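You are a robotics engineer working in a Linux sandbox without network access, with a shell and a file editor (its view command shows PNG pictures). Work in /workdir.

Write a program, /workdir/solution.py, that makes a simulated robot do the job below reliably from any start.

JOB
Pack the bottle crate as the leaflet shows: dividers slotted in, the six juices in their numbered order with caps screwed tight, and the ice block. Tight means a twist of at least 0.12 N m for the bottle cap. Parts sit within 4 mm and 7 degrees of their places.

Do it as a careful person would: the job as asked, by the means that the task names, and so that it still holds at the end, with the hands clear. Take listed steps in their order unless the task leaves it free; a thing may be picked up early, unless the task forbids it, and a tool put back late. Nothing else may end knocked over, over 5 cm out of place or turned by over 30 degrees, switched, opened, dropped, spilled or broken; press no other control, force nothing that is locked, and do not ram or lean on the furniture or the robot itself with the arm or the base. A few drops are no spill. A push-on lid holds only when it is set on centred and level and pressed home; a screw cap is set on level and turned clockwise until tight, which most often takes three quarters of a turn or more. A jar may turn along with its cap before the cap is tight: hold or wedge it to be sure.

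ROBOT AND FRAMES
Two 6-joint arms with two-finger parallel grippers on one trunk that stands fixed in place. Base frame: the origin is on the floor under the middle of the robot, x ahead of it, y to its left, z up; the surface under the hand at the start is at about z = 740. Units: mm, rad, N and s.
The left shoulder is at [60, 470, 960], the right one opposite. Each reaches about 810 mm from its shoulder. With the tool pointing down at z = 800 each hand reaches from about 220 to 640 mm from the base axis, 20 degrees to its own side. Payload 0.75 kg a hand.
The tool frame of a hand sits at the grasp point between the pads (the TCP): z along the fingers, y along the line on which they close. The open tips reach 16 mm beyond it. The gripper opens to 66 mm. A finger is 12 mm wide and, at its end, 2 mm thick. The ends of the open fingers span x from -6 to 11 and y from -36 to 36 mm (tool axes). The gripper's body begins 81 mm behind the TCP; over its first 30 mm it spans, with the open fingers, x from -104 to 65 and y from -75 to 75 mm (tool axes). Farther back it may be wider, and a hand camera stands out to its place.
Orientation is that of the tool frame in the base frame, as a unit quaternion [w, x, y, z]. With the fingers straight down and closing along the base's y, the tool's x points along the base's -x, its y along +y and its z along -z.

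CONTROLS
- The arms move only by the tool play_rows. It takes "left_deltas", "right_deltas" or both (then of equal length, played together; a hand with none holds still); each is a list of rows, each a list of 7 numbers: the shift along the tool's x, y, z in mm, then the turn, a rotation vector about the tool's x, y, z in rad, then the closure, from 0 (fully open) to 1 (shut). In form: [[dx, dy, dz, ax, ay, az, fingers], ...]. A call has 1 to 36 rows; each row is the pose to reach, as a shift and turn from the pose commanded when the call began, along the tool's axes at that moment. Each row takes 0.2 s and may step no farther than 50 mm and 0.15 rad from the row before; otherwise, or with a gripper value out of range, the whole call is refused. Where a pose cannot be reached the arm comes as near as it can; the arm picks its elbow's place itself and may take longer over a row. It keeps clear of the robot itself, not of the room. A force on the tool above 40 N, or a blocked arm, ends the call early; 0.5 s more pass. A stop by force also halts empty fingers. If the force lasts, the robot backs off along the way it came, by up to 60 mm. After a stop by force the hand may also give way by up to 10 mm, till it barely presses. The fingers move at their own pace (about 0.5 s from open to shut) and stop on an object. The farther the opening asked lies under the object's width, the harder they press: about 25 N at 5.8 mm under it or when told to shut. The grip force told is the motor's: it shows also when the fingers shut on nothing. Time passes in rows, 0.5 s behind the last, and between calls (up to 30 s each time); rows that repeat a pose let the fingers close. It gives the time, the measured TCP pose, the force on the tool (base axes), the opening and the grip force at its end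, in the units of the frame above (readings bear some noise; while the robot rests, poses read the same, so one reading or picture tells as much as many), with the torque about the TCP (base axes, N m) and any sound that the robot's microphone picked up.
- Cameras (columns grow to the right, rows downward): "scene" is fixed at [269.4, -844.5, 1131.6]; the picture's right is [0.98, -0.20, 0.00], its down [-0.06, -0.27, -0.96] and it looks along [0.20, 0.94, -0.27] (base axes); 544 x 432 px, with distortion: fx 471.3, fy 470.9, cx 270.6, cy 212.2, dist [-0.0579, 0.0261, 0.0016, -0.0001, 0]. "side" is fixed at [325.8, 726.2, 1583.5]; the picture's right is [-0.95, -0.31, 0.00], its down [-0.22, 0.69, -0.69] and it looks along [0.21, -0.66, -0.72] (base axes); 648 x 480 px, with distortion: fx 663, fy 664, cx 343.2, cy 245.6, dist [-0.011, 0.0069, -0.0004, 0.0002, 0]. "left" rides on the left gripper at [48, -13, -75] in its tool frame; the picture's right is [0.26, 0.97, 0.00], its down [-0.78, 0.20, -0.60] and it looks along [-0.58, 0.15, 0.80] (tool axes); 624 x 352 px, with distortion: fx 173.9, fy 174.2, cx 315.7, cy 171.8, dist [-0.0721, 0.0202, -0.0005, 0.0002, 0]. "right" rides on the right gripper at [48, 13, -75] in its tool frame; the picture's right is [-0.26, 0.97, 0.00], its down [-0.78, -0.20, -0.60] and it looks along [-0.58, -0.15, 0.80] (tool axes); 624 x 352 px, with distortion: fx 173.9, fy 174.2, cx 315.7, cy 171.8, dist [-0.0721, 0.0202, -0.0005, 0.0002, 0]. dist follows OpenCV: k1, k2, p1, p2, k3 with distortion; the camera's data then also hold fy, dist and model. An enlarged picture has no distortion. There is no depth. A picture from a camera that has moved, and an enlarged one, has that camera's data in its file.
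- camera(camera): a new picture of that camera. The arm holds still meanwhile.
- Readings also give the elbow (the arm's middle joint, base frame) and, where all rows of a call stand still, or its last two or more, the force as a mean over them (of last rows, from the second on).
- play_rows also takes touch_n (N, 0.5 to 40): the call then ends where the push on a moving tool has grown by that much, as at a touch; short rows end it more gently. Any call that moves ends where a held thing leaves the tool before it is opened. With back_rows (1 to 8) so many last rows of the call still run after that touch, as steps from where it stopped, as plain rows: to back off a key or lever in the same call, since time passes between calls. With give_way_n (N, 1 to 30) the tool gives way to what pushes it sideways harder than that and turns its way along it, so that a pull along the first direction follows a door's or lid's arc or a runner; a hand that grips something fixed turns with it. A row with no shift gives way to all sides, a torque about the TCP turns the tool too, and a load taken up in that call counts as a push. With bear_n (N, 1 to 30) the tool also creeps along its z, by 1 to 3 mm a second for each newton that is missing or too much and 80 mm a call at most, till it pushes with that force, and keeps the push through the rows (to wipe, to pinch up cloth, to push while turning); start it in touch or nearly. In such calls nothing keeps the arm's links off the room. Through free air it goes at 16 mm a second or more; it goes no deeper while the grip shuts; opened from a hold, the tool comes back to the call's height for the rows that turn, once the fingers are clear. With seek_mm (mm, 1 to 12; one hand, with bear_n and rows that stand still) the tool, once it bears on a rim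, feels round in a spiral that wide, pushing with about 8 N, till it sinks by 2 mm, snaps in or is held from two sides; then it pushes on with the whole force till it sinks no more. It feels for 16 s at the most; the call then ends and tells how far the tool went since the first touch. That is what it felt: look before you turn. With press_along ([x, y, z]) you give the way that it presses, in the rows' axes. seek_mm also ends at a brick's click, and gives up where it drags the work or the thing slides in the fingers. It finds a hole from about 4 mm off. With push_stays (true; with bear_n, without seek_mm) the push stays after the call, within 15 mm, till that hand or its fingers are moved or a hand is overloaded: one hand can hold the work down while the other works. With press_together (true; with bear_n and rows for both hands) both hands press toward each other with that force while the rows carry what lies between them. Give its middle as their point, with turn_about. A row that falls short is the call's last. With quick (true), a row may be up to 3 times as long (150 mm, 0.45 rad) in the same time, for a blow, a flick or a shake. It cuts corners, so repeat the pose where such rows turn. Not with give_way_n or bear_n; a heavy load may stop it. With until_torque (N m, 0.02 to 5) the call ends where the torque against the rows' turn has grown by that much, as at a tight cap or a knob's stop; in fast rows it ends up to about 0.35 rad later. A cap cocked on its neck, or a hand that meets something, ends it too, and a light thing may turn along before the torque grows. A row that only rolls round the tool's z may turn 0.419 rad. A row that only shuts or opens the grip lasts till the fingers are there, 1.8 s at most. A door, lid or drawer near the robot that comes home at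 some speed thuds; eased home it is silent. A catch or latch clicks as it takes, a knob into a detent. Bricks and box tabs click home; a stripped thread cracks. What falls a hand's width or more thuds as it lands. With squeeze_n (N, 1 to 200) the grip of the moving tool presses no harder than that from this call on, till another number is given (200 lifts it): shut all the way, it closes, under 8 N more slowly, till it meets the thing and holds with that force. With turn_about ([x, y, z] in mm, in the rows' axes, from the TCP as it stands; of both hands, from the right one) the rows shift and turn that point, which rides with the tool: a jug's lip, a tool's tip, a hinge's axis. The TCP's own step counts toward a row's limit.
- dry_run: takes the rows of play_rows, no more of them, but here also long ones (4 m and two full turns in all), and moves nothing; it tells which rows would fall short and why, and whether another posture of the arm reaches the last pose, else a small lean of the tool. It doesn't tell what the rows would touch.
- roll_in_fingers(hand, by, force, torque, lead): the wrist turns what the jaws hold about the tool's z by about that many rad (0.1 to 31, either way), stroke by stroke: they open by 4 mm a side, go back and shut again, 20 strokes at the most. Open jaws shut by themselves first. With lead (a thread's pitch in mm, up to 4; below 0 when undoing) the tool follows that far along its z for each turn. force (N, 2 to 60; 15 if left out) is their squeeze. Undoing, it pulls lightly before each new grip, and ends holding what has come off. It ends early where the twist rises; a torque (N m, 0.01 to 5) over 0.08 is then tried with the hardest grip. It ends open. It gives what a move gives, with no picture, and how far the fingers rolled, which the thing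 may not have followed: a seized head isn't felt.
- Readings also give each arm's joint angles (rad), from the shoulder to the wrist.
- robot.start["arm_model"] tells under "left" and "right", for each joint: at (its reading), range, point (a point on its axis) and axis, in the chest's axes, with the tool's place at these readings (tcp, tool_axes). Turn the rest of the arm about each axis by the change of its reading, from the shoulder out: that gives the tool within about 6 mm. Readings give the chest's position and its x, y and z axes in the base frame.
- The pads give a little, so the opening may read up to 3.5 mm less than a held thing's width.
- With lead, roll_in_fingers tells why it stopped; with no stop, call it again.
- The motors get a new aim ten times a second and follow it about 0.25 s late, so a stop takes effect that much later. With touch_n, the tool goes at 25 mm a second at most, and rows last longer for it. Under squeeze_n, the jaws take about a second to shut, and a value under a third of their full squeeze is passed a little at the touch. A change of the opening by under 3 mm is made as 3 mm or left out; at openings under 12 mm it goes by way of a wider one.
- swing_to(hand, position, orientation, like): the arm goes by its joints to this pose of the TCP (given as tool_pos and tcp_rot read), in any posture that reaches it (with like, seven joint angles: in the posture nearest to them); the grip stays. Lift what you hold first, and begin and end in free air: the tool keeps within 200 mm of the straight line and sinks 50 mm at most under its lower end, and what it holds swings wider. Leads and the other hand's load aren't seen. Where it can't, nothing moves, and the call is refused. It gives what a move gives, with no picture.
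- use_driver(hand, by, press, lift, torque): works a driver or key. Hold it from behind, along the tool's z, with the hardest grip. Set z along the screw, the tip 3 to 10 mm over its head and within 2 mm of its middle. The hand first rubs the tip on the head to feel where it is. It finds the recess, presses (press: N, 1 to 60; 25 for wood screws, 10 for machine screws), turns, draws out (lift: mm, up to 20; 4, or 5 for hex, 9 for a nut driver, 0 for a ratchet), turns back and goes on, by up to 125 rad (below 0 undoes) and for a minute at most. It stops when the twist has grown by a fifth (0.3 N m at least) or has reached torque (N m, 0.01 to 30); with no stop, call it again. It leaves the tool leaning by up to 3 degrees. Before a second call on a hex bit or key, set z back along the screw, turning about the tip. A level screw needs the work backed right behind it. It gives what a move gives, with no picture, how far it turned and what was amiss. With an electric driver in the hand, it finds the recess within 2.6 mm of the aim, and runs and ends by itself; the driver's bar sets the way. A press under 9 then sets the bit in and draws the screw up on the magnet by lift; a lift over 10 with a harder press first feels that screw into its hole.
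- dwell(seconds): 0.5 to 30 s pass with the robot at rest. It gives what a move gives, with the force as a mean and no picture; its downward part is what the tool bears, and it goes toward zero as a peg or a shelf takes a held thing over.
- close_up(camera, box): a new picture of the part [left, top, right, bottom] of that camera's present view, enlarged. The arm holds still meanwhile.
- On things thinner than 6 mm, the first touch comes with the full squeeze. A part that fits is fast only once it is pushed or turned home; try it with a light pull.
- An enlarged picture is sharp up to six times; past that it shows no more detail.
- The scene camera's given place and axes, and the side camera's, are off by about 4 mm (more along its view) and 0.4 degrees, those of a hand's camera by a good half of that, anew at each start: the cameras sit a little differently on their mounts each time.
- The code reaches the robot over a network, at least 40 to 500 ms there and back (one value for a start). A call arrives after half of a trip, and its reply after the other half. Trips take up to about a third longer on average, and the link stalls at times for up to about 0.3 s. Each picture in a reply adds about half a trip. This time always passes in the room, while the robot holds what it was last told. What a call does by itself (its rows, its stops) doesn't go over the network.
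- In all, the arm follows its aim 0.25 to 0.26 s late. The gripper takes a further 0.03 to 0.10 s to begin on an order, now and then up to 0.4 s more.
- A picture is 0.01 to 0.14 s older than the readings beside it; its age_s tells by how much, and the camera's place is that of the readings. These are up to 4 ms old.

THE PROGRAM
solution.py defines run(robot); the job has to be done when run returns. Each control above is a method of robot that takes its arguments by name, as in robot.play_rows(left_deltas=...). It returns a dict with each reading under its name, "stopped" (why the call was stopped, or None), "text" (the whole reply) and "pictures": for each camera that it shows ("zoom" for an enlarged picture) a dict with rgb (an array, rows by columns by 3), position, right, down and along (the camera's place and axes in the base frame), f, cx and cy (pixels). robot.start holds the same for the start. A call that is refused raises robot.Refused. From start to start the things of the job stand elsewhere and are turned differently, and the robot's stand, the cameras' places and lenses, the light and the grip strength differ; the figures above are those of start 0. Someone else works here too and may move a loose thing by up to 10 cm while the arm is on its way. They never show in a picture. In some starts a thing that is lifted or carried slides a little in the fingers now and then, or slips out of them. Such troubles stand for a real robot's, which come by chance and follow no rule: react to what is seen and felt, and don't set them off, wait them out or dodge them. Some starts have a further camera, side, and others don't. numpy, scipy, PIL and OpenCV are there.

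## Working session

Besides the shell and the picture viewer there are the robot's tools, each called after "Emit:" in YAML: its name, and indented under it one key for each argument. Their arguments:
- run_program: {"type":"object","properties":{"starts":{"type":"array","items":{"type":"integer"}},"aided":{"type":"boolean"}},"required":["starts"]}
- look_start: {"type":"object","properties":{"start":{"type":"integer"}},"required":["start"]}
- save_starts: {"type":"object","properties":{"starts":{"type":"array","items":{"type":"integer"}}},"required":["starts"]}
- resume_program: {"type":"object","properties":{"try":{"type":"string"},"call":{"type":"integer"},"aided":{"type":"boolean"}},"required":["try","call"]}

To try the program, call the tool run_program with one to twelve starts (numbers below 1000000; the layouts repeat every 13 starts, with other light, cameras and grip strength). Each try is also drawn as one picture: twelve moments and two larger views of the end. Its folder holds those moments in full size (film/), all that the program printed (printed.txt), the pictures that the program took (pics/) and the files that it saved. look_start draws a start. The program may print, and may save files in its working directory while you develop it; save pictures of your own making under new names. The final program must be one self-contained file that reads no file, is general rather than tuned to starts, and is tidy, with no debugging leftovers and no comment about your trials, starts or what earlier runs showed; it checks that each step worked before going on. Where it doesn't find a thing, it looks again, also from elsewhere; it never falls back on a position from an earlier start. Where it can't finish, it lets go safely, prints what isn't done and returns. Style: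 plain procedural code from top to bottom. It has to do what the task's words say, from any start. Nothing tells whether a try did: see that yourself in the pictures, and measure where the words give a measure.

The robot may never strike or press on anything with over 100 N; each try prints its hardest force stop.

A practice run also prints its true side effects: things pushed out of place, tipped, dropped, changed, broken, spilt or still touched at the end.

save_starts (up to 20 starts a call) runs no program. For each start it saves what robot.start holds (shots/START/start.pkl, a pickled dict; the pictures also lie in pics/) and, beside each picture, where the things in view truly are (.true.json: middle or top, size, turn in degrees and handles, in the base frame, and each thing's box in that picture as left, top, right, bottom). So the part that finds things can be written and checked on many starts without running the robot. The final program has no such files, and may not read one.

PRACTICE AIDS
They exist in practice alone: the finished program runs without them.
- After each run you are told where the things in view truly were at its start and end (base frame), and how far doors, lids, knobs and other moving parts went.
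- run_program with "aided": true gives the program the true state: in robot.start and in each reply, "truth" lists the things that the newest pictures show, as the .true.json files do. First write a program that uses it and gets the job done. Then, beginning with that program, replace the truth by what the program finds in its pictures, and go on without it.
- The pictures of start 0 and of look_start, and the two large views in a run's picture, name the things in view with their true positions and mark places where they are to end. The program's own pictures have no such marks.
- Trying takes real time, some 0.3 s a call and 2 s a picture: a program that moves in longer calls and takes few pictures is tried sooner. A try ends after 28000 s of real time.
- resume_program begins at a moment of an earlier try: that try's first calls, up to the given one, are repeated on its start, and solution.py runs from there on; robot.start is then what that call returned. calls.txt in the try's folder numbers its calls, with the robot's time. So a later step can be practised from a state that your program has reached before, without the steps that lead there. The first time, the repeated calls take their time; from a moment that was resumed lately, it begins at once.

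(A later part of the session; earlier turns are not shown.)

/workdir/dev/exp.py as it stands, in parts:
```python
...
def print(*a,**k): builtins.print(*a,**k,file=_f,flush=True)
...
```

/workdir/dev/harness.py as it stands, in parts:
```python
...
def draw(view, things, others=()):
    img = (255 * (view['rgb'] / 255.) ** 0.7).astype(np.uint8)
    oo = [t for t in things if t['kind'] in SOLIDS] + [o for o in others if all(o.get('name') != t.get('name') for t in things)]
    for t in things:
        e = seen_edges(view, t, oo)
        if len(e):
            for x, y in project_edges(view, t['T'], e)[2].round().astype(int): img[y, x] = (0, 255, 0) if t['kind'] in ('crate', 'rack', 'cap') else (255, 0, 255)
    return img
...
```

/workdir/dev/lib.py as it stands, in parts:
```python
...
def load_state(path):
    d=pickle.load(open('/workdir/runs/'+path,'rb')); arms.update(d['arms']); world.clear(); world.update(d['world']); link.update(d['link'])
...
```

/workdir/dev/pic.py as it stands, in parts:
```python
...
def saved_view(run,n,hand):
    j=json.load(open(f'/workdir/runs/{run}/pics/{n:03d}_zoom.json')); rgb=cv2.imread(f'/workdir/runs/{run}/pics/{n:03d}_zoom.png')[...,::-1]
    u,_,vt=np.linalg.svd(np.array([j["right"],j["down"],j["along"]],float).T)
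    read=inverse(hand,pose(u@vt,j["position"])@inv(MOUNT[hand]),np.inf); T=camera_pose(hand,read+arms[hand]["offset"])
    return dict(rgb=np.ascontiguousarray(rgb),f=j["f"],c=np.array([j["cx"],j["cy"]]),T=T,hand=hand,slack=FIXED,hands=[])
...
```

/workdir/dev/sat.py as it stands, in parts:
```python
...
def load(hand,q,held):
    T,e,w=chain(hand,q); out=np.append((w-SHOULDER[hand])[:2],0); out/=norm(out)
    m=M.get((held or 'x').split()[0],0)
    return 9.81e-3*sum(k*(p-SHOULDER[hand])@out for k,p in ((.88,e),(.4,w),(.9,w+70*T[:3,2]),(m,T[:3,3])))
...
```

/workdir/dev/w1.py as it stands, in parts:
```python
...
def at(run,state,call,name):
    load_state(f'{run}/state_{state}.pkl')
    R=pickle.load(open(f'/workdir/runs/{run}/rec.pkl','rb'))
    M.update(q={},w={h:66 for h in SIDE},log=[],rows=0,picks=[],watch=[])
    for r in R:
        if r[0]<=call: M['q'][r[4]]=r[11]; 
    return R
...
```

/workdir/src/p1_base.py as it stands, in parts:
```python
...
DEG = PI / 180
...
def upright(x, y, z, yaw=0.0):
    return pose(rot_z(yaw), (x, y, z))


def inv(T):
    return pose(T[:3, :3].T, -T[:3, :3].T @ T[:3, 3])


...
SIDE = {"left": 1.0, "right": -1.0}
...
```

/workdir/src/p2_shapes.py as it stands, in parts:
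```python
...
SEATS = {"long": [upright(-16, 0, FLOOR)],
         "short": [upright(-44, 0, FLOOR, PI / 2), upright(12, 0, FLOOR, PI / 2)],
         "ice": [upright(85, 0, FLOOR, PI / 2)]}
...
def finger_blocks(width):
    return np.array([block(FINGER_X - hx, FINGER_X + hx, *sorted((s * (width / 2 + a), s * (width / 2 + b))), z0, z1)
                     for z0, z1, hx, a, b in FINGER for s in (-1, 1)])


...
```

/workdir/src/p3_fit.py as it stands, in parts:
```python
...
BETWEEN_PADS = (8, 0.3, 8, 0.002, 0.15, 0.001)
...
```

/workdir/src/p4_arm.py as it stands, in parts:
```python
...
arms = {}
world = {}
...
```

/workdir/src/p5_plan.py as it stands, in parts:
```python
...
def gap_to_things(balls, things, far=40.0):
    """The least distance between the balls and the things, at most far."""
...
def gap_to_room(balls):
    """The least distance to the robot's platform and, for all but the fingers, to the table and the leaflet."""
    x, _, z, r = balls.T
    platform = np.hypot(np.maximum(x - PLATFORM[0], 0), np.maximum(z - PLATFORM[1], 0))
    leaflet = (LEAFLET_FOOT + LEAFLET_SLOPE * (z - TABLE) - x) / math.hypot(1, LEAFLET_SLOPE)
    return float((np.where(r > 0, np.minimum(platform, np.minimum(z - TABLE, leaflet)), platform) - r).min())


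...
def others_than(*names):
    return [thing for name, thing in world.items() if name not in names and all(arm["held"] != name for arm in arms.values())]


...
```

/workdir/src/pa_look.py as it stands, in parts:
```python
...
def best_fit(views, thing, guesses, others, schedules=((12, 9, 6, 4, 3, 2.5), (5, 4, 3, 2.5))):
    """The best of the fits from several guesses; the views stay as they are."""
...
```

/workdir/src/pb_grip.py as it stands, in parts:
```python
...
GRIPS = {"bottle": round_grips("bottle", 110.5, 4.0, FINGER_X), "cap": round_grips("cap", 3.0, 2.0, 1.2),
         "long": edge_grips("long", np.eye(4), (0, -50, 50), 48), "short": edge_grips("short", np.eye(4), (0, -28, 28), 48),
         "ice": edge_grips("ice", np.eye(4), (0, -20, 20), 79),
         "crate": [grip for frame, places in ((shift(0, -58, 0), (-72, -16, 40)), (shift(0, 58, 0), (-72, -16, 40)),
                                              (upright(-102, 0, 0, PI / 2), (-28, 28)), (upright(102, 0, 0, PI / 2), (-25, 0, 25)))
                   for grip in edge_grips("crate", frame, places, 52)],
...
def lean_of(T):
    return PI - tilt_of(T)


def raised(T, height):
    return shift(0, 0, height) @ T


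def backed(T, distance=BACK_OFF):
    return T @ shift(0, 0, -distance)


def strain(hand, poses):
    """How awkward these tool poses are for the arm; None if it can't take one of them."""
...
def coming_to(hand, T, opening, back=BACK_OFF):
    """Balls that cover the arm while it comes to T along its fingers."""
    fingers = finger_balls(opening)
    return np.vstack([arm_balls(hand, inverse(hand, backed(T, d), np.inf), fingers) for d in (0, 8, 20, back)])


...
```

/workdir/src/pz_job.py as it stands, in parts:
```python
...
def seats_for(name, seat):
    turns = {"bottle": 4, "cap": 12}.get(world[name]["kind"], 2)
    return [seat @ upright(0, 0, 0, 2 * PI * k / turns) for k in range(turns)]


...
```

```bash
cd /workdir; cat > dev/w2.py <<'E'
exec(open('/workdir/dev/w1.py').read().split("if __name__=='__main__':\n    at(")[0])
R=at('043_start43',933,933,'ice')
trace=_t
for t in world.values(): trace(t['name'],t['T'])
C=world['crate']['T']
for hand in SIDE:
  for k,goal in enumerate(seats_for('ice',C@SEATS['ice'][0])):
    for i,grip in enumerate(GRIPS['ice']):
        G=goal@grip['T']
        if grip['approach'] is not grip['T']: continue
        s=strain(hand,(G,raised(G,142),backed(G,45)))
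        if s is None: continue
        out=[]
        for drop in (0,12,18,24,30,36):
            b=coming_to(hand,raised(G,drop),28,45)
            gs={t['name']:gap_to_things(b,[t]) for t in others_than('ice')}
            n=min(gs,key=gs.get); out.append('%s %.1f'%(n,gs[n]))
        if k==0: print(hand,k,i,'x',grip['T'][0,3].round(),'lean',round(lean_of(G)/DEG),'%.2f'%s,out,gap_to_room(b))
E
python3 dev/w2.py
```

```text
crate <328 -18 741 y-113>
bottle 1 <330 62 748 y-113>
bottle 2 <308 8 748 y-116>
bottle 3 <286 -46 748 y-114>
bottle 4 <383 37 748 y-115>
bottle 5 <359 -14 747 y-117>
rack <603 -229 740 y-101>
short a <323 -29 747 y157>
short b <345 22 747 y157>
long <334 -3 747 y-113>
bottle 6 <336 -65 748 y-113>
cap 1 <339 -65 863 y-113>
cap 2 <332 59 863 y-113>
cap 6 <359 -14 863 y-117>
ice <431 -220 740 y60>
cap 3 <383 37 864 y-115>
cap 4 <308 8 864 y-116>
cap 5 <288 -46 864 y-114>
left 0 3 x -1.0 lean 24 0.26 ['bottle 3 0.0', 'bottle 3 0.0', 'bottle 3 0.0', 'bottle 3 0.0', 'cap 5 0.0', 'cap 5 0.0'] 75.4421598644651
left 0 5 x -3.0 lean 35 0.19 ['bottle 3 0.0', 'bottle 3 0.0', 'bottle 3 0.0', 'bottle 3 0.0', 'bottle 3 0.0', 'cap 5 0.0'] 56.01378739691205
left 0 7 x -5.0 lean 45 0.25 ['bottle 3 0.0', 'bottle 3 0.0', 'bottle 3 0.0', 'bottle 3 0.0', 'bottle 3 0.0', 'bottle 3 0.0'] 37.70172096144704
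left 0 9 x -6.0 lean 54 0.31 ['bottle 3 0.0', 'bottle 3 0.0', 'bottle 3 0.0', 'bottle 3 0.0', 'bottle 3 0.0', 'bottle 3 0.0'] 20.969506261364508
left 0 15 x -7.0 lean 24 0.36 ['bottle 3 0.0', 'bottle 3 0.0', 'bottle 3 0.0', 'bottle 3 0.0', 'cap 5 0.0', 'cap 5 0.0'] 75.41630090029696
left 0 17 x -8.0 lean 35 0.26 ['bottle 3 0.0', 'bottle 3 0.0', 'bottle 3 0.0', 'bottle 3 0.0', 'bottle 3 0.0', 'cap 5 0.0'] 47.65059413394329
left 0 19 x -9.0 lean 45 0.26 ['bottle 3 0.0', 'bottle 3 0.0', 'bottle 3 0.0', 'bottle 3 0.0', 'bottle 3 0.0', 'bottle 3 0.0'] 20.780230453827016
left 0 21 x -10.0 lean 54 0.27 ['bottle 3 0.0', 'bottle 3 0.0', 'bottle 3 0.0', 'bottle 3 0.0', 'bottle 3 0.0', 'bottle 3 0.0'] -4.041920681146621
left 0 25 x -21.0 lean 24 0.15 ['bottle 3 0.0', 'bottle 3 0.0', 'bottle 3 0.0', 'cap 5 0.0', 'cap 5 0.0', 'cap 5 1.2'] 71.60809948436753
left 0 27 x -23.0 lean 35 0.20 ['bottle 3 0.0', 'bottle 3 0.0', 'bottle 3 0.0', 'cap 5 0.0', 'cap 5 0.0', 'cap 5 1.1'] 53.74412263199474
left 0 29 x -25.0 lean 45 0.26 ['bottle 3 0.0', 'bottle 3 0.0', 'bottle 3 0.0', 'cap 5 0.0', 'cap 5 0.0', 'cap 5 1.1'] 36.447683478038925
left 0 31 x -26.0 lean 54 0.31 ['bottle 3 0.0', 'bottle 3 0.0', 'bottle 3 0.0', 'cap 5 0.1', 'cap 5 0.2', 'cap 5 1.5'] 20.051381491880534
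left 0 37 x -27.0 lean 24 0.25 ['bottle 3 0.0', 'bottle 3 0.0', 'bottle 3 0.0', 'cap 5 0.0', 'cap 5 0.0', 'cap 5 1.2'] 72.41343416578482
left 0 39 x -28.0 lean 35 0.26 ['bottle 3 0.0', 'bottle 3 0.0', 'bottle 3 0.0', 'cap 5 0.0', 'cap 5 0.0', 'cap 5 1.1'] 47.695813067573226
left 0 41 x -29.0 lean 45 0.26 ['bottle 3 0.0', 'bottle 3 0.0', 'bottle 3 0.0', 'cap 5 0.0', 'cap 5 0.0', 'cap 5 1.1'] 20.825449387457184
left 0 43 x -30.0 lean 54 0.26 ['bottle 3 0.0', 'bottle 3 0.0', 'bottle 3 0.0', 'cap 5 0.1', 'cap 5 0.2', 'cap 5 1.5'] -3.99670174751634
left 0 49 x 17.0 lean 35 0.18 ['bottle 3 0.0', 'bottle 3 0.0', 'bottle 3 0.0', 'bottle 3 0.0', 'cap 5 0.0', 'cap 5 3.2'] 62.592695519763666
left 0 51 x 15.0 lean 45 0.24 ['cap 5 -1.3', 'bottle 3 0.0', 'bottle 3 0.0', 'bottle 3 0.0', 'bottle 3 0.0', 'cap 5 0.0'] 44.34035795467847
left 0 53 x 14.0 lean 54 0.30 ['cap 5 -1.0', 'bottle 3 0.0', 'bottle 3 0.0', 'bottle 3 0.0', 'bottle 3 0.0', 'bottle 3 0.0'] 28.717531308126546
left 0 61 x 12.0 lean 35 0.26 ['bottle 3 0.0', 'bottle 3 0.0', 'bottle 3 0.0', 'bottle 3 0.0', 'cap 5 0.0', 'cap 5 3.2'] 47.60537520031312
left 0 63 x 11.0 lean 45 0.27 ['bottle 3 0.0', 'bottle 3 0.0', 'bottle 3 0.0', 'bottle 3 0.0', 'bottle 3 0.0', 'cap 5 0.0'] 20.735011520197077
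left 0 65 x 10.0 lean 54 0.27 ['cap 5 -1.2', 'bottle 3 0.0', 'bottle 3 0.0', 'bottle 3 0.0', 'bottle 3 0.0', 'bottle 3 0.0'] -4.08713961477622
right 0 0 x 3.0 lean 0 0.14 ['bottle 3 0.0', 'cap 5 0.0', 'cap 5 0.2', 'cap 5 2.3', 'cap 5 3.6', 'cap 5 6.6'] 98.3518283595595
right 0 1 x 1.0 lean 12 0.19 ['bottle 3 0.0', 'bottle 3 0.0', 'bottle 3 0.0', 'cap 5 0.0', 'cap 5 0.3', 'cap 5 3.8'] 94.10094075702425
right 0 2 x 5.0 lean 12 0.15 ['bottle 3 0.0', 'bottle 6 0.0', 'cap 1 0.0', 'cap 1 0.2', 'cap 1 4.2', 'cap 1 5.8'] 98.80584513639428
right 0 3 x -1.0 lean 24 0.24 ['bottle 3 0.0', 'bottle 3 0.0', 'bottle 3 0.0', 'bottle 3 0.0', 'cap 5 0.0', 'cap 5 0.0'] 75.44215986446498
right 0 4 x 7.0 lean 24 0.16 ['bottle 6 0.0', 'bottle 6 0.0', 'bottle 6 0.0', 'cap 1 0.0', 'cap 1 0.0', 'cap 1 2.2'] 98.24551764084843
right 0 5 x -3.0 lean 35 0.28 ['bottle 3 0.0', 'bottle 3 0.0', 'bottle 3 0.0', 'bottle 3 0.0', 'bottle 3 0.0', 'cap 5 0.0'] 56.013787396912264
right 0 6 x 8.0 lean 35 0.17 ['bottle 6 0.0', 'bottle 6 0.0', 'bottle 6 0.0', 'bottle 6 0.0', 'bottle 6 0.0', 'cap 1 0.0'] 98.0252186205405
right 0 7 x -5.0 lean 45 0.32 ['bottle 3 0.0', 'bottle 3 0.0', 'bottle 3 0.0', 'bottle 3 0.0', 'bottle 3 0.0', 'bottle 3 0.0'] 37.7017209614469
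right 0 8 x 9.0 lean 45 0.17 ['bottle 6 0.0', 'bottle 6 0.0', 'bottle 6 0.0', 'bottle 6 0.0', 'bottle 6 0.0', 'bottle 6 0.0'] 98.07467304873903
right 0 9 x -6.0 lean 54 0.40 ['bottle 3 0.0', 'bottle 3 0.0', 'bottle 3 0.0', 'bottle 3 0.0', 'bottle 3 0.0', 'bottle 3 0.0'] 20.969506261364522
right 0 10 x 10.0 lean 54 0.18 ['bottle 6 0.0', 'bottle 6 0.0', 'bottle 6 0.0', 'bottle 6 0.0', 'bottle 6 0.0', 'bottle 6 0.0'] 93.24995005059657
right 0 11 x -3.0 lean 0 0.17 ['bottle 3 0.0', 'cap 5 0.0', 'cap 5 0.2', 'cap 5 2.3', 'cap 5 3.6', 'cap 5 6.6'] 98.35182835955946
right 0 12 x -1.0 lean 12 0.22 ['bottle 3 0.0', 'bottle 6 0.0', 'cap 1 0.0', 'cap 1 0.2', 'cap 1 4.2', 'cap 1 5.8'] 98.80584513639438
right 0 13 x -5.0 lean 12 0.18 ['bottle 3 0.0', 'bottle 3 0.0', 'bottle 3 0.0', 'cap 5 0.0', 'cap 5 0.3', 'cap 5 3.8'] 94.10094075702436
right 0 14 x 1.0 lean 24 0.26 ['bottle 6 0.0', 'bottle 6 0.0', 'bottle 6 0.0', 'cap 1 0.0', 'cap 1 0.0', 'cap 1 2.2'] 98.24551764084835
right 0 15 x -7.0 lean 24 0.19 ['bottle 3 0.0', 'bottle 3 0.0', 'bottle 3 0.0', 'bottle 3 0.0', 'cap 5 0.0', 'cap 5 0.0'] 75.41630090029696
right 0 16 x 3.0 lean 35 0.30 ['bottle 6 0.0', 'bottle 6 0.0', 'bottle 6 0.0', 'bottle 6 0.0', 'bottle 6 0.0', 'cap 1 0.0'] 98.02521862054061
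right 0 17 x -8.0 lean 35 0.19 ['bottle 3 0.0', 'bottle 3 0.0', 'bottle 3 0.0', 'bottle 3 0.0', 'bottle 3 0.0', 'cap 5 0.0'] 47.65059413394329
right 0 18 x 5.0 lean 45 0.36 ['bottle 6 0.0', 'bottle 6 0.0', 'bottle 6 0.0', 'bottle 6 0.0', 'bottle 6 0.0', 'bottle 6 0.0'] 98.0746730487389
right 0 19 x -9.0 lean 45 0.20 ['bottle 3 0.0', 'bottle 3 0.0', 'bottle 3 0.0', 'bottle 3 0.0', 'bottle 3 0.0', 'bottle 3 0.0'] 20.78023045382713
right 0 20 x 6.0 lean 54 0.40 ['bottle 6 0.0', 'bottle 6 0.0', 'bottle 6 0.0', 'bottle 6 0.0', 'bottle 6 0.0', 'bottle 6 0.0'] 98.31923301106558
right 0 21 x -10.0 lean 54 0.20 ['bottle 3 0.0', 'bottle 3 0.0', 'bottle 3 0.0', 'bottle 3 0.0', 'bottle 3 0.0', 'bottle 3 0.0'] -4.041920681146507
right 0 22 x -17.0 lean 0 0.15 ['bottle 3 0.0', 'bottle 3 0.0', 'bottle 3 0.0', 'cap 5 0.0', 'cap 5 0.9', 'cap 5 1.1'] 81.01455398960783
right 0 23 x -19.0 lean 12 0.19 ['bottle 3 0.0', 'bottle 3 0.0', 'bottle 3 0.0', 'cap 5 0.0', 'cap 5 0.0', 'cap 5 1.1'] 78.17852893027718
right 0 24 x -15.0 lean 12 0.15 ['bottle 3 0.0', 'bottle 3 0.0', 'bottle 3 0.0', 'cap 5 0.0', 'cap 5 1.1', 'cap 5 1.5'] 80.80587426665284
right 0 25 x -21.0 lean 24 0.24 ['bottle 3 0.0', 'bottle 3 0.0', 'bottle 3 0.0', 'cap 5 0.0', 'cap 5 0.0', 'cap 5 1.2'] 71.60809948436754
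right 0 26 x -13.0 lean 24 0.16 ['bottle 3 0.0', 'bottle 3 0.0', 'cap 5 0.0', 'cap 5 0.0', 'cap 5 1.1', 'cap 5 2.2'] 80.2984968306147
right 0 27 x -23.0 lean 35 0.28 ['bottle 3 0.0', 'bottle 3 0.0', 'bottle 3 0.0', 'cap 5 0.0', 'cap 5 0.0', 'cap 5 1.1'] 53.744122631994514
right 0 28 x -12.0 lean 35 0.17 ['bottle 3 0.0', 'bottle 3 0.0', 'bottle 6 0.0', 'cap 1 0.0', 'cap 1 0.8', 'cap 5 2.8'] 80.13320793511126
right 0 29 x -25.0 lean 45 0.33 ['bottle 3 0.0', 'bottle 3 0.0', 'bottle 3 0.0', 'cap 5 0.0', 'cap 5 0.0', 'cap 5 1.1'] 36.44768347803904
right 0 30 x -11.0 lean 45 0.18 ['cap 1 -1.9', 'bottle 3 0.0', 'bottle 3 0.0', 'bottle 6 0.0', 'cap 1 0.0', 'cap 1 0.0'] 80.23555695016903
right 0 31 x -26.0 lean 54 0.40 ['bottle 3 0.0', 'bottle 3 0.0', 'bottle 3 0.0', 'cap 5 0.1', 'cap 5 0.2', 'cap 5 1.5'] 20.051381491880534
right 0 32 x -10.0 lean 54 0.18 ['cap 1 -3.5', 'bottle 3 0.0', 'bottle 3 0.0', 'bottle 6 0.0', 'bottle 6 0.0', 'bottle 6 0.0'] 80.52778227691287
right 0 33 x -23.0 lean 0 0.17 ['bottle 3 0.0', 'bottle 3 0.0', 'bottle 3 0.0', 'cap 5 0.0', 'cap 5 0.9', 'cap 5 1.1'] 81.01455398960803
right 0 34 x -21.0 lean 12 0.21 ['bottle 3 0.0', 'bottle 3 0.0', 'bottle 3 0.0', 'cap 5 0.0', 'cap 5 1.1', 'cap 5 1.5'] 80.80587426665305
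right 0 35 x -25.0 lean 12 0.17 ['bottle 3 0.0', 'bottle 3 0.0', 'bottle 3 0.0', 'cap 5 0.0', 'cap 5 0.0', 'cap 5 1.1'] 78.17852893027715
right 0 36 x -19.0 lean 24 0.25 ['bottle 3 0.0', 'bottle 3 0.0', 'cap 5 0.0', 'cap 5 0.0', 'cap 5 1.1', 'cap 5 2.2'] 80.2984968306147
right 0 37 x -27.0 lean 24 0.18 ['bottle 3 0.0', 'bottle 3 0.0', 'bottle 3 0.0', 'cap 5 0.0', 'cap 5 0.0', 'cap 5 1.2'] 72.4134341657847
right 0 38 x -17.0 lean 35 0.29 ['bottle 3 0.0', 'bottle 3 0.0', 'bottle 6 0.0', 'cap 1 0.0', 'cap 1 0.8', 'cap 5 2.8'] 80.13320793511132
right 0 39 x -28.0 lean 35 0.19 ['bottle 3 0.0', 'bottle 3 0.0', 'bottle 3 0.0', 'cap 5 0.0', 'cap 5 0.0', 'cap 5 1.1'] 47.695813067573226
right 0 40 x -15.0 lean 45 0.36 ['cap 1 -3.2', 'bottle 3 0.0', 'bottle 3 0.0', 'bottle 6 0.0', 'cap 1 0.0', 'cap 1 0.0'] 80.2355569501692
right 0 41 x -29.0 lean 45 0.19 ['bottle 3 0.0', 'bottle 3 0.0', 'bottle 3 0.0', 'cap 5 0.0', 'cap 5 0.0', 'cap 5 1.1'] 20.825449387457184
right 0 42 x -14.0 lean 54 0.40 ['cap 1 -2.1', 'bottle 3 0.0', 'bottle 3 0.0', 'bottle 6 0.0', 'bottle 6 0.0', 'bottle 6 0.0'] 80.52778227691286
right 0 43 x -30.0 lean 54 0.20 ['bottle 3 0.0', 'bottle 3 0.0', 'bottle 3 0.0', 'cap 5 0.1', 'cap 5 0.2', 'cap 5 1.5'] -3.9967017475165676
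right 0 44 x 23.0 lean 0 0.14 ['bottle 6 0.0', 'bottle 6 0.0', 'bottle 6 0.0', 'cap 1 0.4', 'cap 1 1.2', 'cap 1 3.6'] 115.67156545733793
right 0 45 x 21.0 lean 12 0.19 ['bottle 6 0.0', 'bottle 6 0.0', 'cap 1 0.0', 'cap 1 0.5', 'cap 1 2.5', 'cap 1 4.0'] 103.55536204124893
right 0 46 x 25.0 lean 12 0.14 ['bottle 6 0.0', 'bottle 6 0.0', 'bottle 6 0.0', 'cap 1 0.0', 'cap 1 0.4', 'cap 1 3.5'] 116.93301928645481
right 0 47 x 19.0 lean 24 0.24 ['bottle 3 0.0', 'bottle 3 0.0', 'cap 1 0.5', 'cap 5 1.0', 'cap 1 3.5', 'cap 1 5.0'] 82.58634844090487
right 0 48 x 27.0 lean 24 0.15 ['bottle 6 0.0', 'bottle 6 0.0', 'bottle 6 0.0', 'cap 1 0.0', 'cap 1 0.3', 'cap 1 2.4'] 116.33677462002524
right 0 49 x 17.0 lean 35 0.28 ['bottle 3 0.0', 'bottle 3 0.0', 'bottle 3 0.0', 'bottle 3 0.0', 'cap 5 0.0', 'cap 5 3.2'] 62.592695519763666
right 0 50 x 28.0 lean 35 0.16 ['bottle 6 0.0', 'bottle 6 0.0', 'bottle 6 0.0', 'cap 1 0.0', 'cap 1 0.3', 'cap 1 1.9'] 116.07879309524215
right 0 51 x 15.0 lean 45 0.31 ['cap 5 -1.3', 'bottle 3 0.0', 'bottle 3 0.0', 'bottle 3 0.0', 'bottle 3 0.0', 'cap 5 0.0'] 44.340357954678666
right 0 52 x 29.0 lean 45 0.17 ['bottle 6 0.0', 'bottle 6 0.0', 'cap 1 0.0', 'cap 1 0.0', 'cap 1 0.4', 'cap 1 2.5'] 116.09163896396925
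right 0 53 x 14.0 lean 54 0.39 ['cap 5 -1.0', 'bottle 3 0.0', 'bottle 3 0.0', 'bottle 3 0.0', 'bottle 3 0.0', 'bottle 3 0.0'] 28.717531308126517
right 0 54 x 30.0 lean 54 0.18 ['bottle 6 0.0', 'bottle 6 0.0', 'bottle 6 0.0', 'cap 1 0.1', 'cap 1 0.9', 'cap 1 2.1'] 93.20473111696629
right 0 55 x 17.0 lean 0 0.18 ['bottle 6 0.0', 'bottle 6 0.0', 'bottle 6 0.0', 'cap 1 0.4', 'cap 1 1.2', 'cap 1 3.6'] 115.67156545733815
right 0 56 x 19.0 lean 12 0.22 ['bottle 6 0.0', 'bottle 6 0.0', 'bottle 6 0.0', 'cap 1 0.0', 'cap 1 0.4', 'cap 1 3.5'] 116.93301928645496
right 0 57 x 15.0 lean 12 0.18 ['bottle 6 0.0', 'bottle 6 0.0', 'cap 1 0.0', 'cap 1 0.5', 'cap 1 2.5', 'cap 1 4.0'] 103.70004953262585
right 0 58 x 21.0 lean 24 0.26 ['bottle 6 0.0', 'bottle 6 0.0', 'bottle 6 0.0', 'cap 1 0.0', 'cap 1 0.3', 'cap 1 2.4'] 116.33677462002518
right 0 59 x 13.0 lean 24 0.19 ['bottle 3 0.0', 'bottle 3 0.0', 'cap 1 0.5', 'cap 5 1.0', 'cap 1 3.5', 'cap 1 5.0'] 75.374756225223
right 0 60 x 23.0 lean 35 0.31 ['bottle 6 0.0', 'bottle 6 0.0', 'bottle 6 0.0', 'cap 1 0.0', 'cap 1 0.3', 'cap 1 1.9'] 116.07879309524206
right 0 61 x 12.0 lean 35 0.20 ['bottle 3 0.0', 'bottle 3 0.0', 'bottle 3 0.0', 'bottle 3 0.0', 'cap 5 0.0', 'cap 5 3.2'] 47.60537520031323
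right 0 62 x 25.0 lean 45 0.36 ['bottle 6 0.0', 'bottle 6 0.0', 'cap 1 0.0', 'cap 1 0.0', 'cap 1 0.4', 'cap 1 2.5'] 116.09163896396926
right 0 63 x 11.0 lean 45 0.20 ['bottle 3 0.0', 'bottle 3 0.0', 'bottle 3 0.0', 'bottle 3 0.0', 'bottle 3 0.0', 'cap 5 0.0'] 20.73501152019719
right 0 64 x 26.0 lean 54 0.40 ['bottle 6 0.0', 'bottle 6 0.0', 'bottle 6 0.0', 'cap 1 0.1', 'cap 1 0.9', 'cap 1 2.1'] 116.30283612423585
right 0 65 x 10.0 lean 54 0.20 ['cap 5 -1.2', 'bottle 3 0.0', 'bottle 3 0.0', 'bottle 3 0.0', 'bottle 3 0.0', 'bottle 3 0.0'] -4.087139614776447
```

```bash
cd /workdir; python3 - <<'E'
import pickle,numpy as np
np.set_printoptions(precision=3,suppress=True,linewidth=200)
d=pickle.load(open('/workdir/shots/0/start.pkl','rb'))
m=d['arm_model']['left']; print(m['range']); print(m['at'])
R=pickle.load(open('/workdir/runs/043_start46/rec.pkl','rb'))
for r in R:
    n,names,held,force,hand,before,q,cmd,lead,sag,fr,got,off,free=r
    if n in (876,878): print(n,'cmd',cmd,'off',off,'read',got-off)
import glob
for f in sorted(glob.glob('/workdir/runs/04[0-3]_*/rec.pkl')):
    R=pickle.load(open(f,'rb'))
    bad=[(r[0],r[1][0],r[1][1],round(float(np.abs((r[11]-r[6])[3:]).max()),2),round(r[7][4],2)) for r in R if np.abs((r[11]-r[6])[3:]).max()>0.09]
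    print(f[14:26],len(R),'off',np.abs(R[-1][12]).max().round(3),bad[:4])
E
grep -h "held ice" runs/04[013]_*/out.txt | cut -c1-150 | awk 'NR<=14'
```

```text
[[-3.05433, 3.05433], [-1.81514, 1.22173], [0.0, 0.0], [0.03491, 3.10669], [-3.05433, 3.05433], [-1.8326, 2.19911], [-3.05433, 3.05433]]
[0.87947, 0.1398, 0.0, 1.34792, -0.00052, 1.66993, 0.87598]
876 cmd [ 1.317  0.956  1.094 -0.658  0.376  0.883] off [ 0.006  0.    -0.001 -0.027  0.02   0.011] read [ 1.316  0.932  1.089 -0.674  0.372  0.897]
878 cmd [ 1.339  0.729  1.301 -0.797  0.346  1.044] off [ 0.006  0.    -0.001 -0.027  0.02   0.011] read [ 1.34   0.749  1.38  -1.133  0.283  1.396]
040_start24/ 168 off 0.058 [(258, 'travel', 'put_in_crate', 2.07, np.float64(1.35)), (295, 'travel', 'put_in_crate', 2.17, np.float64(1.38)), (296, 'slide', 'back_off', 0.23, np.float64(0.81))]
040_start26/ 466 off 0.058 []
040_start28/ 497 off 0.023 []
040_start32/ 445 off 0.021 []
041_start24/ 352 off 0.057 []
041_start25/ 449 off 0.024 []
041_start27/ 450 off 0.071 []
041_start29/ 256 off 0.034 []
042_start24/ 98 off 0.056 []
042_start29/ 143 off 0.035 []
042_start30/ 145 off 0.046 []
042_start31/ 113 off 0.096 []
042_start33/ 180 off 0.104 []
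042_start34/ 170 off 0.052 []
042_start35/ 142 off 0.04 []
042_start36/ 153 off 0.026 []
043_start37/ 469 off 0.06 []
043_start43/ 738 off 0.046 []
043_start44/ 462 off 0.094 []
043_start46/ 454 off 0.106 [(878, 'slide', 'let_go', 0.36, np.float64(0.35)), (879, 'travel', 'make_room', 0.14, np.float64(1.49)), (882, 'travel', 'survey_views', 0.19, np.float64(1.72)), (887, 'travel', 'survey_views', 0.14, np.float64(0.97))]
#883 t1462 c272 held ice [0.93] 1 in hand [-3.3  0.2  3.1] [ 0.4  0.2 -0.1] TRUE [349.0, -263.0, 805.0] y114.0 t0 err [-1.7  4.   1.7] 0.3
#900 t1489 c276 held ice [0.99] 2 in hand [-0.3  0.1 -2.8] [ 0.3  0.2 -0.4] TRUE [374.0, -118.0, 936.0] y23.0 t0 err [-1.4  0.7  0.9] 0.3
#903 t1492 c277 held ice [0.94] 2 in hand [-0.   0.1  0.1] [ 0.  -0.  -0.1] TRUE [372.0, -119.0, 856.0] y23.0 t0 err [-1.4  1.5  1.2] -0.1
#906 t1496 c278 held ice [0.92] 2 in hand [ 0.1 -0.1  0.4] [ 0.1 -0.2  0.1] TRUE [370.0, -119.0, 834.0] y23.0 t1 err [-1.3  1.5  0.6] -0.3
#893 t1278 c273 held ice [0.97] 1 in hand [-6.8 -0.3 11.1] [ 0.8  1.4 -0.1] TRUE [472.0, -175.0, 806.0] y93.0 t4 err [-1.7  3.3  1.2] 0.2
#909 t1299 c276 held ice [0.94] 2 in hand [ 0.1 -0.5 -5.6] [ 0.2 -0.8 -0.3] TRUE [311.0, -143.0, 940.0] y7.0 t1 err [-0.3  0.7 -0.8] 0.5
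#914 t1304 c278 held ice [0.94] 2 in hand [-0.   0.  -0.2] [0.2 0.5 0.1] TRUE [311.0, -142.0, 933.0] y8.0 t1 err [-0.6  0.6 -0. ] 0.1
#917 t1307 c280 held ice [0.96] 2 in hand [ 0.1 -0.3  1.1] [-0.2  0.6  0.2] TRUE [311.0, -143.0, 860.0] y8.0 t1 err [-1.7  0.9 -1.2] 0.2
#920 t1311 c281 held ice [0.96] 2 in hand [ 0.1  0.4 -1.2] [-0.5 -1.3  0.5] TRUE [312.0, -142.0, 837.0] y7.0 t2 err [-1.1  2.  -0.1] 0.7
#860 t1496 c266 held ice [0.95] 2 in hand [ 6.8 -0.3 -5.9] [-0.8 -0.3  0.5] TRUE [294.0, -125.0, 929.0] y-8.0 t1 err [ 4.8 -0.5  0.8] 0.3
#863 t1499 c268 held ice [0.95] 2 in hand [-0.1 -0.  -0. ] [-0.1  0.4  0.3] TRUE [286.0, -120.0, 931.0] y-8.0 t1 err [ 5.3 -1.5  0.6] 0.1
#866 t1503 c269 held ice [0.94] 2 in hand [-5.6  0.1  2. ] [0.4 0.8 0.3] TRUE [285.0, -121.0, 855.0] y-8.0 t0 err [-0.3 -0.4  2.4] -0.2
#871 t1509 c271 held ice [0.96] 2 in hand [-0.2 -0.   0.2] [ 0.1 -0.2 -0.1] TRUE [290.0, -123.0, 856.0] y-8.0 t1 err [-1.  -0.2  2.4] -0.4
#875 t1516 c272 held ice [0.92] 2 in hand [-0.  -0.1  0.2] [-0.  -0.4 -0.1] TRUE [290.0, -123.0, 833.0] y-8.0 t1 err [-1.3 -0.2  1.8] -0.1
```

```bash
cd /workdir; cat dev/pic.py; ls runs/043_start46/pics | grep -E "^87[0-9]"; grep -c "refind crate" runs/04[013]_*/out.txt; grep -h "held.* 1 in hand" runs/04[013]_*/out.txt | sed -E 's/.*held ([a-z]+).*\[([0-9.]+)\] 1 in hand.*err (\[[^]]*\]).*/\1 \2 \3/' | awk '{print}' | tr '\n' ';' | cut -c1-2500
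```

```text
exec(open('/workdir/dev/lib.py').read())
def saved_view(run,n,hand):
    j=json.load(open(f'/workdir/runs/{run}/pics/{n:03d}_zoom.json')); rgb=cv2.imread(f'/workdir/runs/{run}/pics/{n:03d}_zoom.png')[...,::-1]
    u,_,vt=np.linalg.svd(np.array([j["right"],j["down"],j["along"]],float).T)
    read=inverse(hand,pose(u@vt,j["position"])@inv(MOUNT[hand]),np.inf); T=camera_pose(hand,read+arms[hand]["offset"])
    return dict(rgb=np.ascontiguousarray(rgb),f=j["f"],c=np.array([j["cx"],j["cy"]]),T=T,hand=hand,slack=FIXED,hands=[])
if __name__=='__main__':
  load_state('042_start34/state_201.pkl'); out=[]
  for n in (264,330):
    v=saved_view('042_start34',n,'left'); img=v['rgb'].copy(); print(v['T'][:3,3])
    for x,z,c in((185,838,(255,0,0)),(175,830,(0,255,0)),(185,740,(0,0,255))):
        u,Y=pixels(v,segment((x,-500,z),(x,500,z),5)[:,:3])
        for a,b in u[in_frame(v,u,Y)].astype(int): img[b,a]=c
    out.append(img)
  cv2.imwrite('/workdir/m.png',cv2.resize(np.vstack(out)[...,::-1],None,fx=1.7,fy=1.7))
873_zoom.json
873_zoom.png
874_zoom.json
874_zoom.png
878_zoom.json
878_zoom.png
879_zoom.json
879_zoom.png
runs/040_start24/out.txt:4
runs/040_start26/out.txt:6
runs/040_start28/out.txt:14
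runs/040_start32/out.txt:8
runs/041_start24/out.txt:7
runs/041_start25/out.txt:20
runs/041_start27/out.txt:17
runs/041_start29/out.txt:0
runs/043_start37/out.txt:36
runs/043_start43/out.txt:5
runs/043_start44/out.txt:16
runs/043_start46/out.txt:13
short 1.0 [0.7 0.3 5.5];bottle 0.66 [-2.1 -0.  -1. ];bottle 0.65 [-1.1 -0.5  3.9];short 0.9 [-1.6  0.3  2.1];bottle 0.73 [ 0.4 -0.5 -0.6];bottle 0.72 [ 0.1 -0.1 -0.7];bottle 0.71 [ 0.4  0.3 -0.7];bottle 0.74 [-0.1 -0.5 -2.1];bottle 0.76 [-0.  -0.7 -1.9];bottle 0.76 [-0.2 -1.  -1.8];bottle 0.76 [ 0.1 -0.5 -1.8];#844 t1394 c268 held cap 3 [0.87, 0.79] 1 in hand [-1.  -0.2  1.4] [-0.  0.  0.] TRUE [308.0, -35.0, 873.0] y103.0 t1 err [-0.9  0.8  1.4] 79.1 TRUE [308.0, -34.0, 810.0] y-156.0 t1 err [-0.3  0.4  1.6] -0.4;ice 0.93 [-1.7  4.   1.7];bottle 0.62 [-0.4 -1.1  1.4];#622 t893 c216 held cap 1 [0.78, 0.78] 1 in hand [-0.7 -0.8  0.3] [-0.  0.  0.] TRUE [325.0, -34.0, 873.0] y125.0 t1 err [-0.1  0.8  1.6] -61.1 TRUE [325.0, -35.0, 810.0] y99.0 t1 err [-0.2  0.6 -1.2] -3.0;#829 t1194 c257 held cap 5 [0.76, 0.74] 1 in hand [-1.  -0.1  0.1] [ 0. -0. -0.] TRUE [319.0, 20.0, 900.0] y100.0 t1 err [ 0.2 -0.2  1.9] 86.6 TRUE [318.0, 17.0, 810.0] y-82.0 t0 err [0.5 0.8 1.3] -7.0;#833 t1199 c259 held cap 5 [0.78, 0.77] 1 in hand [-0.   0.1  0.1] [ 0. -0. -0.] TRUE [322.0, 18.0, 899.0] y100.0 t0 err [ 0.4 -0.1  1.8] 86.4 TRUE [318.0, 17.0, 810.0] y-82.0 t0 err [0.2 0.6 1.2] -5.9;#835 t1202 c263 held cap 5 [0.86, 0.62] 1 in hand [ 0.3 -0.1 -0.4] [ 0. -0.  0.] TRUE [318.0, 16.0, 894.0] y100.0 t1 err [0.8 0.5 1.7] 86.0 TRUE [318.0, 17.0, 810.0] y-82.0 t0 err [-0.3  0.9 -4.5] -6.3;#839 t1208 c266 held cap 5 [0.8, 0.75] 1 in hand [-0.2 -0.   0.2] [ 0. -0.  0.] TRUE [316.0, 19.0, 891.0] y100.0 t0 err [0.5 0.4 1.9] 86.2 TRUE [318.0, 17.0, 810.0] y-82.0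 t0 err [0.7 1.1 1.7] -7.5;ice 0.97 [-1.7  3.3  1.2];bottle 0.72 [0.2 0.7 4.5];short 0.8 [-0.7  0.9 -0.6];short 0.86 [0.1 2.9 2.5];short 0.84 [-0.5 -0.4  0.2];short 0.95 [10.4 -4.3  3.3];short 0.94 [13.  -1.   3.6];short 0.61 [ 1.6  4.  -3.4];short 0.91 [ 0.4 -0.4 -5.7];bottle 0.82 [-0.5 -1.  -1.9];bottle 0.85 [-0.7 -0.6 -1.7];#699 t1210 c241 held cap 4 [0.74, 0.81] 1 in hand [-0.2 -0.   0.7] [-0.  0.  0.] TRUE [276.0, -17.0, 873.0] y62.0 t0 err [-1.2  0.7  0.8] -54.2 TRUE [276.0, -16.0, 810.0] y171.0 t0 err [-1.1 -1.5  1.3] -4.9;short 0.78 [-2.2 -0.8  0.9];short 0.67 [-1.1  0.7 -0.1];short 0.85 [-1.7 -0.9 -3.2];short 0.83 [-2.2 -1.  -2.8];short 0.98 [-6.3 -0.6 -3.3];short 0.94 [-6.9  0.1 -5.6];short 0.95 [-6.7 -0.3 -4. ];short 0.97 [-2.8  1.7 -2. ];short 0.97 [-4.5 -0.3 -0.2];short 0.94 [-6.8 -0.9 -3.4];short 0.94 [-6.  -2.5 -0.8];short 0.93 [-6.2 -3.2  2. ];short 0.94 [-6.  -4.   1.9];short 0.95 [-10.6  -2.8  -7.1];short 0.94 
```

```bash
cd /workdir; cat > dev/w2.py <<'E'
exec(open('/workdir/dev/pic.py').read().split("if __name__")[0])
load_state('043_start46/state_879.pkl')
v=saved_view('043_start46',873,'left'); v['hands']=[(inv(arms['left']['mount']),finger_blocks(21.6))]
hold=v['T']@inv(arms['left']['mount']); print(hold[:3,3])
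grip=arms['left']['plan']['grip']['T']
ims=[]
true=upright(290,-197,799-44,126*DEG)
print((inv(hold)@true@grip)[:3,3])
for T in (hold@inv(grip),true):
    t=dict(world['ice'],T=T,slack=BETWEEN_PADS); 
    ims.append(draw(v,[t],gamma=.7))
    b=best_fit([v],t,[T],[]); print(b['T'][:3,3],b['score'],b['count']); ims.append(draw(v,[b],gamma=.7))
cv2.imwrite('/workdir/m.png',np.vstack([np.hstack(ims[:2]),np.hstack(ims[2:])])[...,::-1])
E
python3 dev/w2.py
```

```text
[334.11  20.48 915.97]
[-86.56 190.    69.52]
[379.    30.61 845.68] 0.5133405923843384 124
[ 290. -197.  755.] 0.0 0
```

View /workdir/m.png

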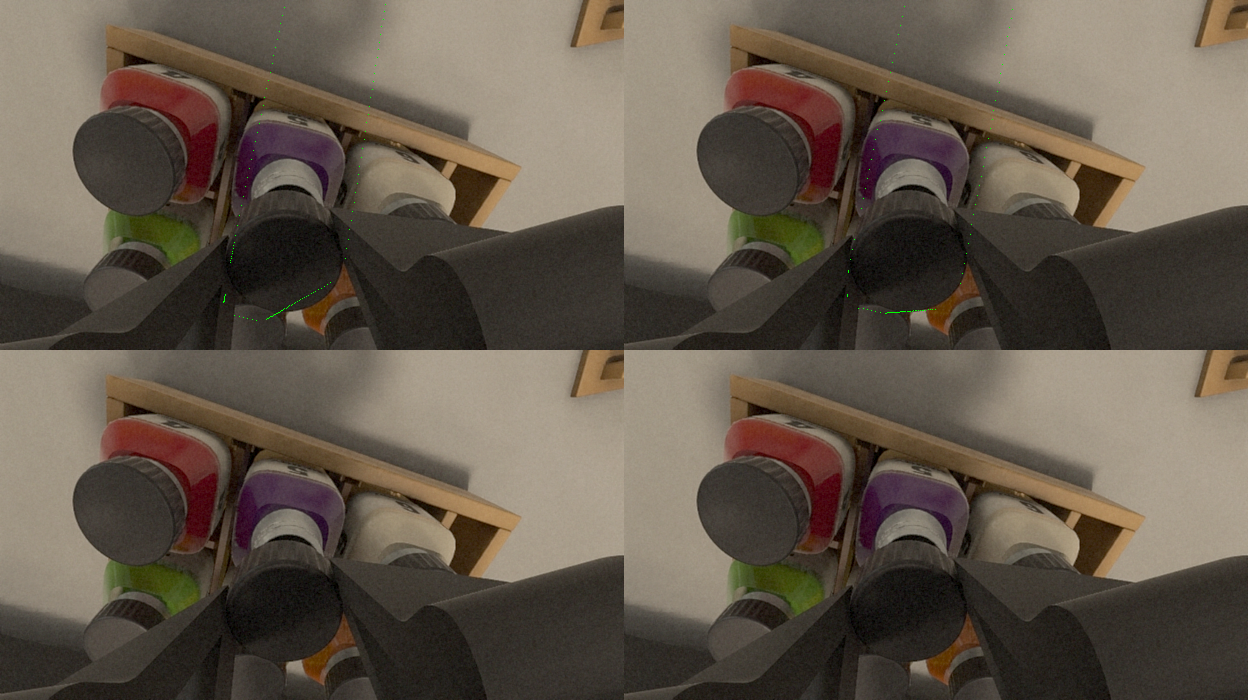

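```bash
cd /workdir; python3 - <<'E'
s=open('dev/pic.py').read()
s=s.replace("def saved_view(run,n,hand):\n","""def pic_of(run,call):
    calls=[int(l.split()[0]) for l in open(f'/workdir/runs/{run}/calls.txt') if 'close_up' in l]
    pics=sorted(int(f.split('/')[-1].split('_')[0]) for f in glob.glob(f'/workdir/runs/{run}/pics/*_zoom.json'))
    assert len(calls)==len(pics),(len(calls),len(pics))
    return pics[calls.index(call)]
def saved_view(run,n,hand):
    n=pic_of(run,n)
""")
open('dev/pic.py','w').write(s)
E
sed -i "s/,873,/,874,/" dev/w2.py; python3 dev/w2.py
```

```text
[ 272.33 -178.01  843.85]
[3.48 3.17 4.51]
[ 285.76 -197.91  760.17] 0.6899999976158142 100
[ 288.43 -197.89  760.93] 0.4385964870452881 171
```

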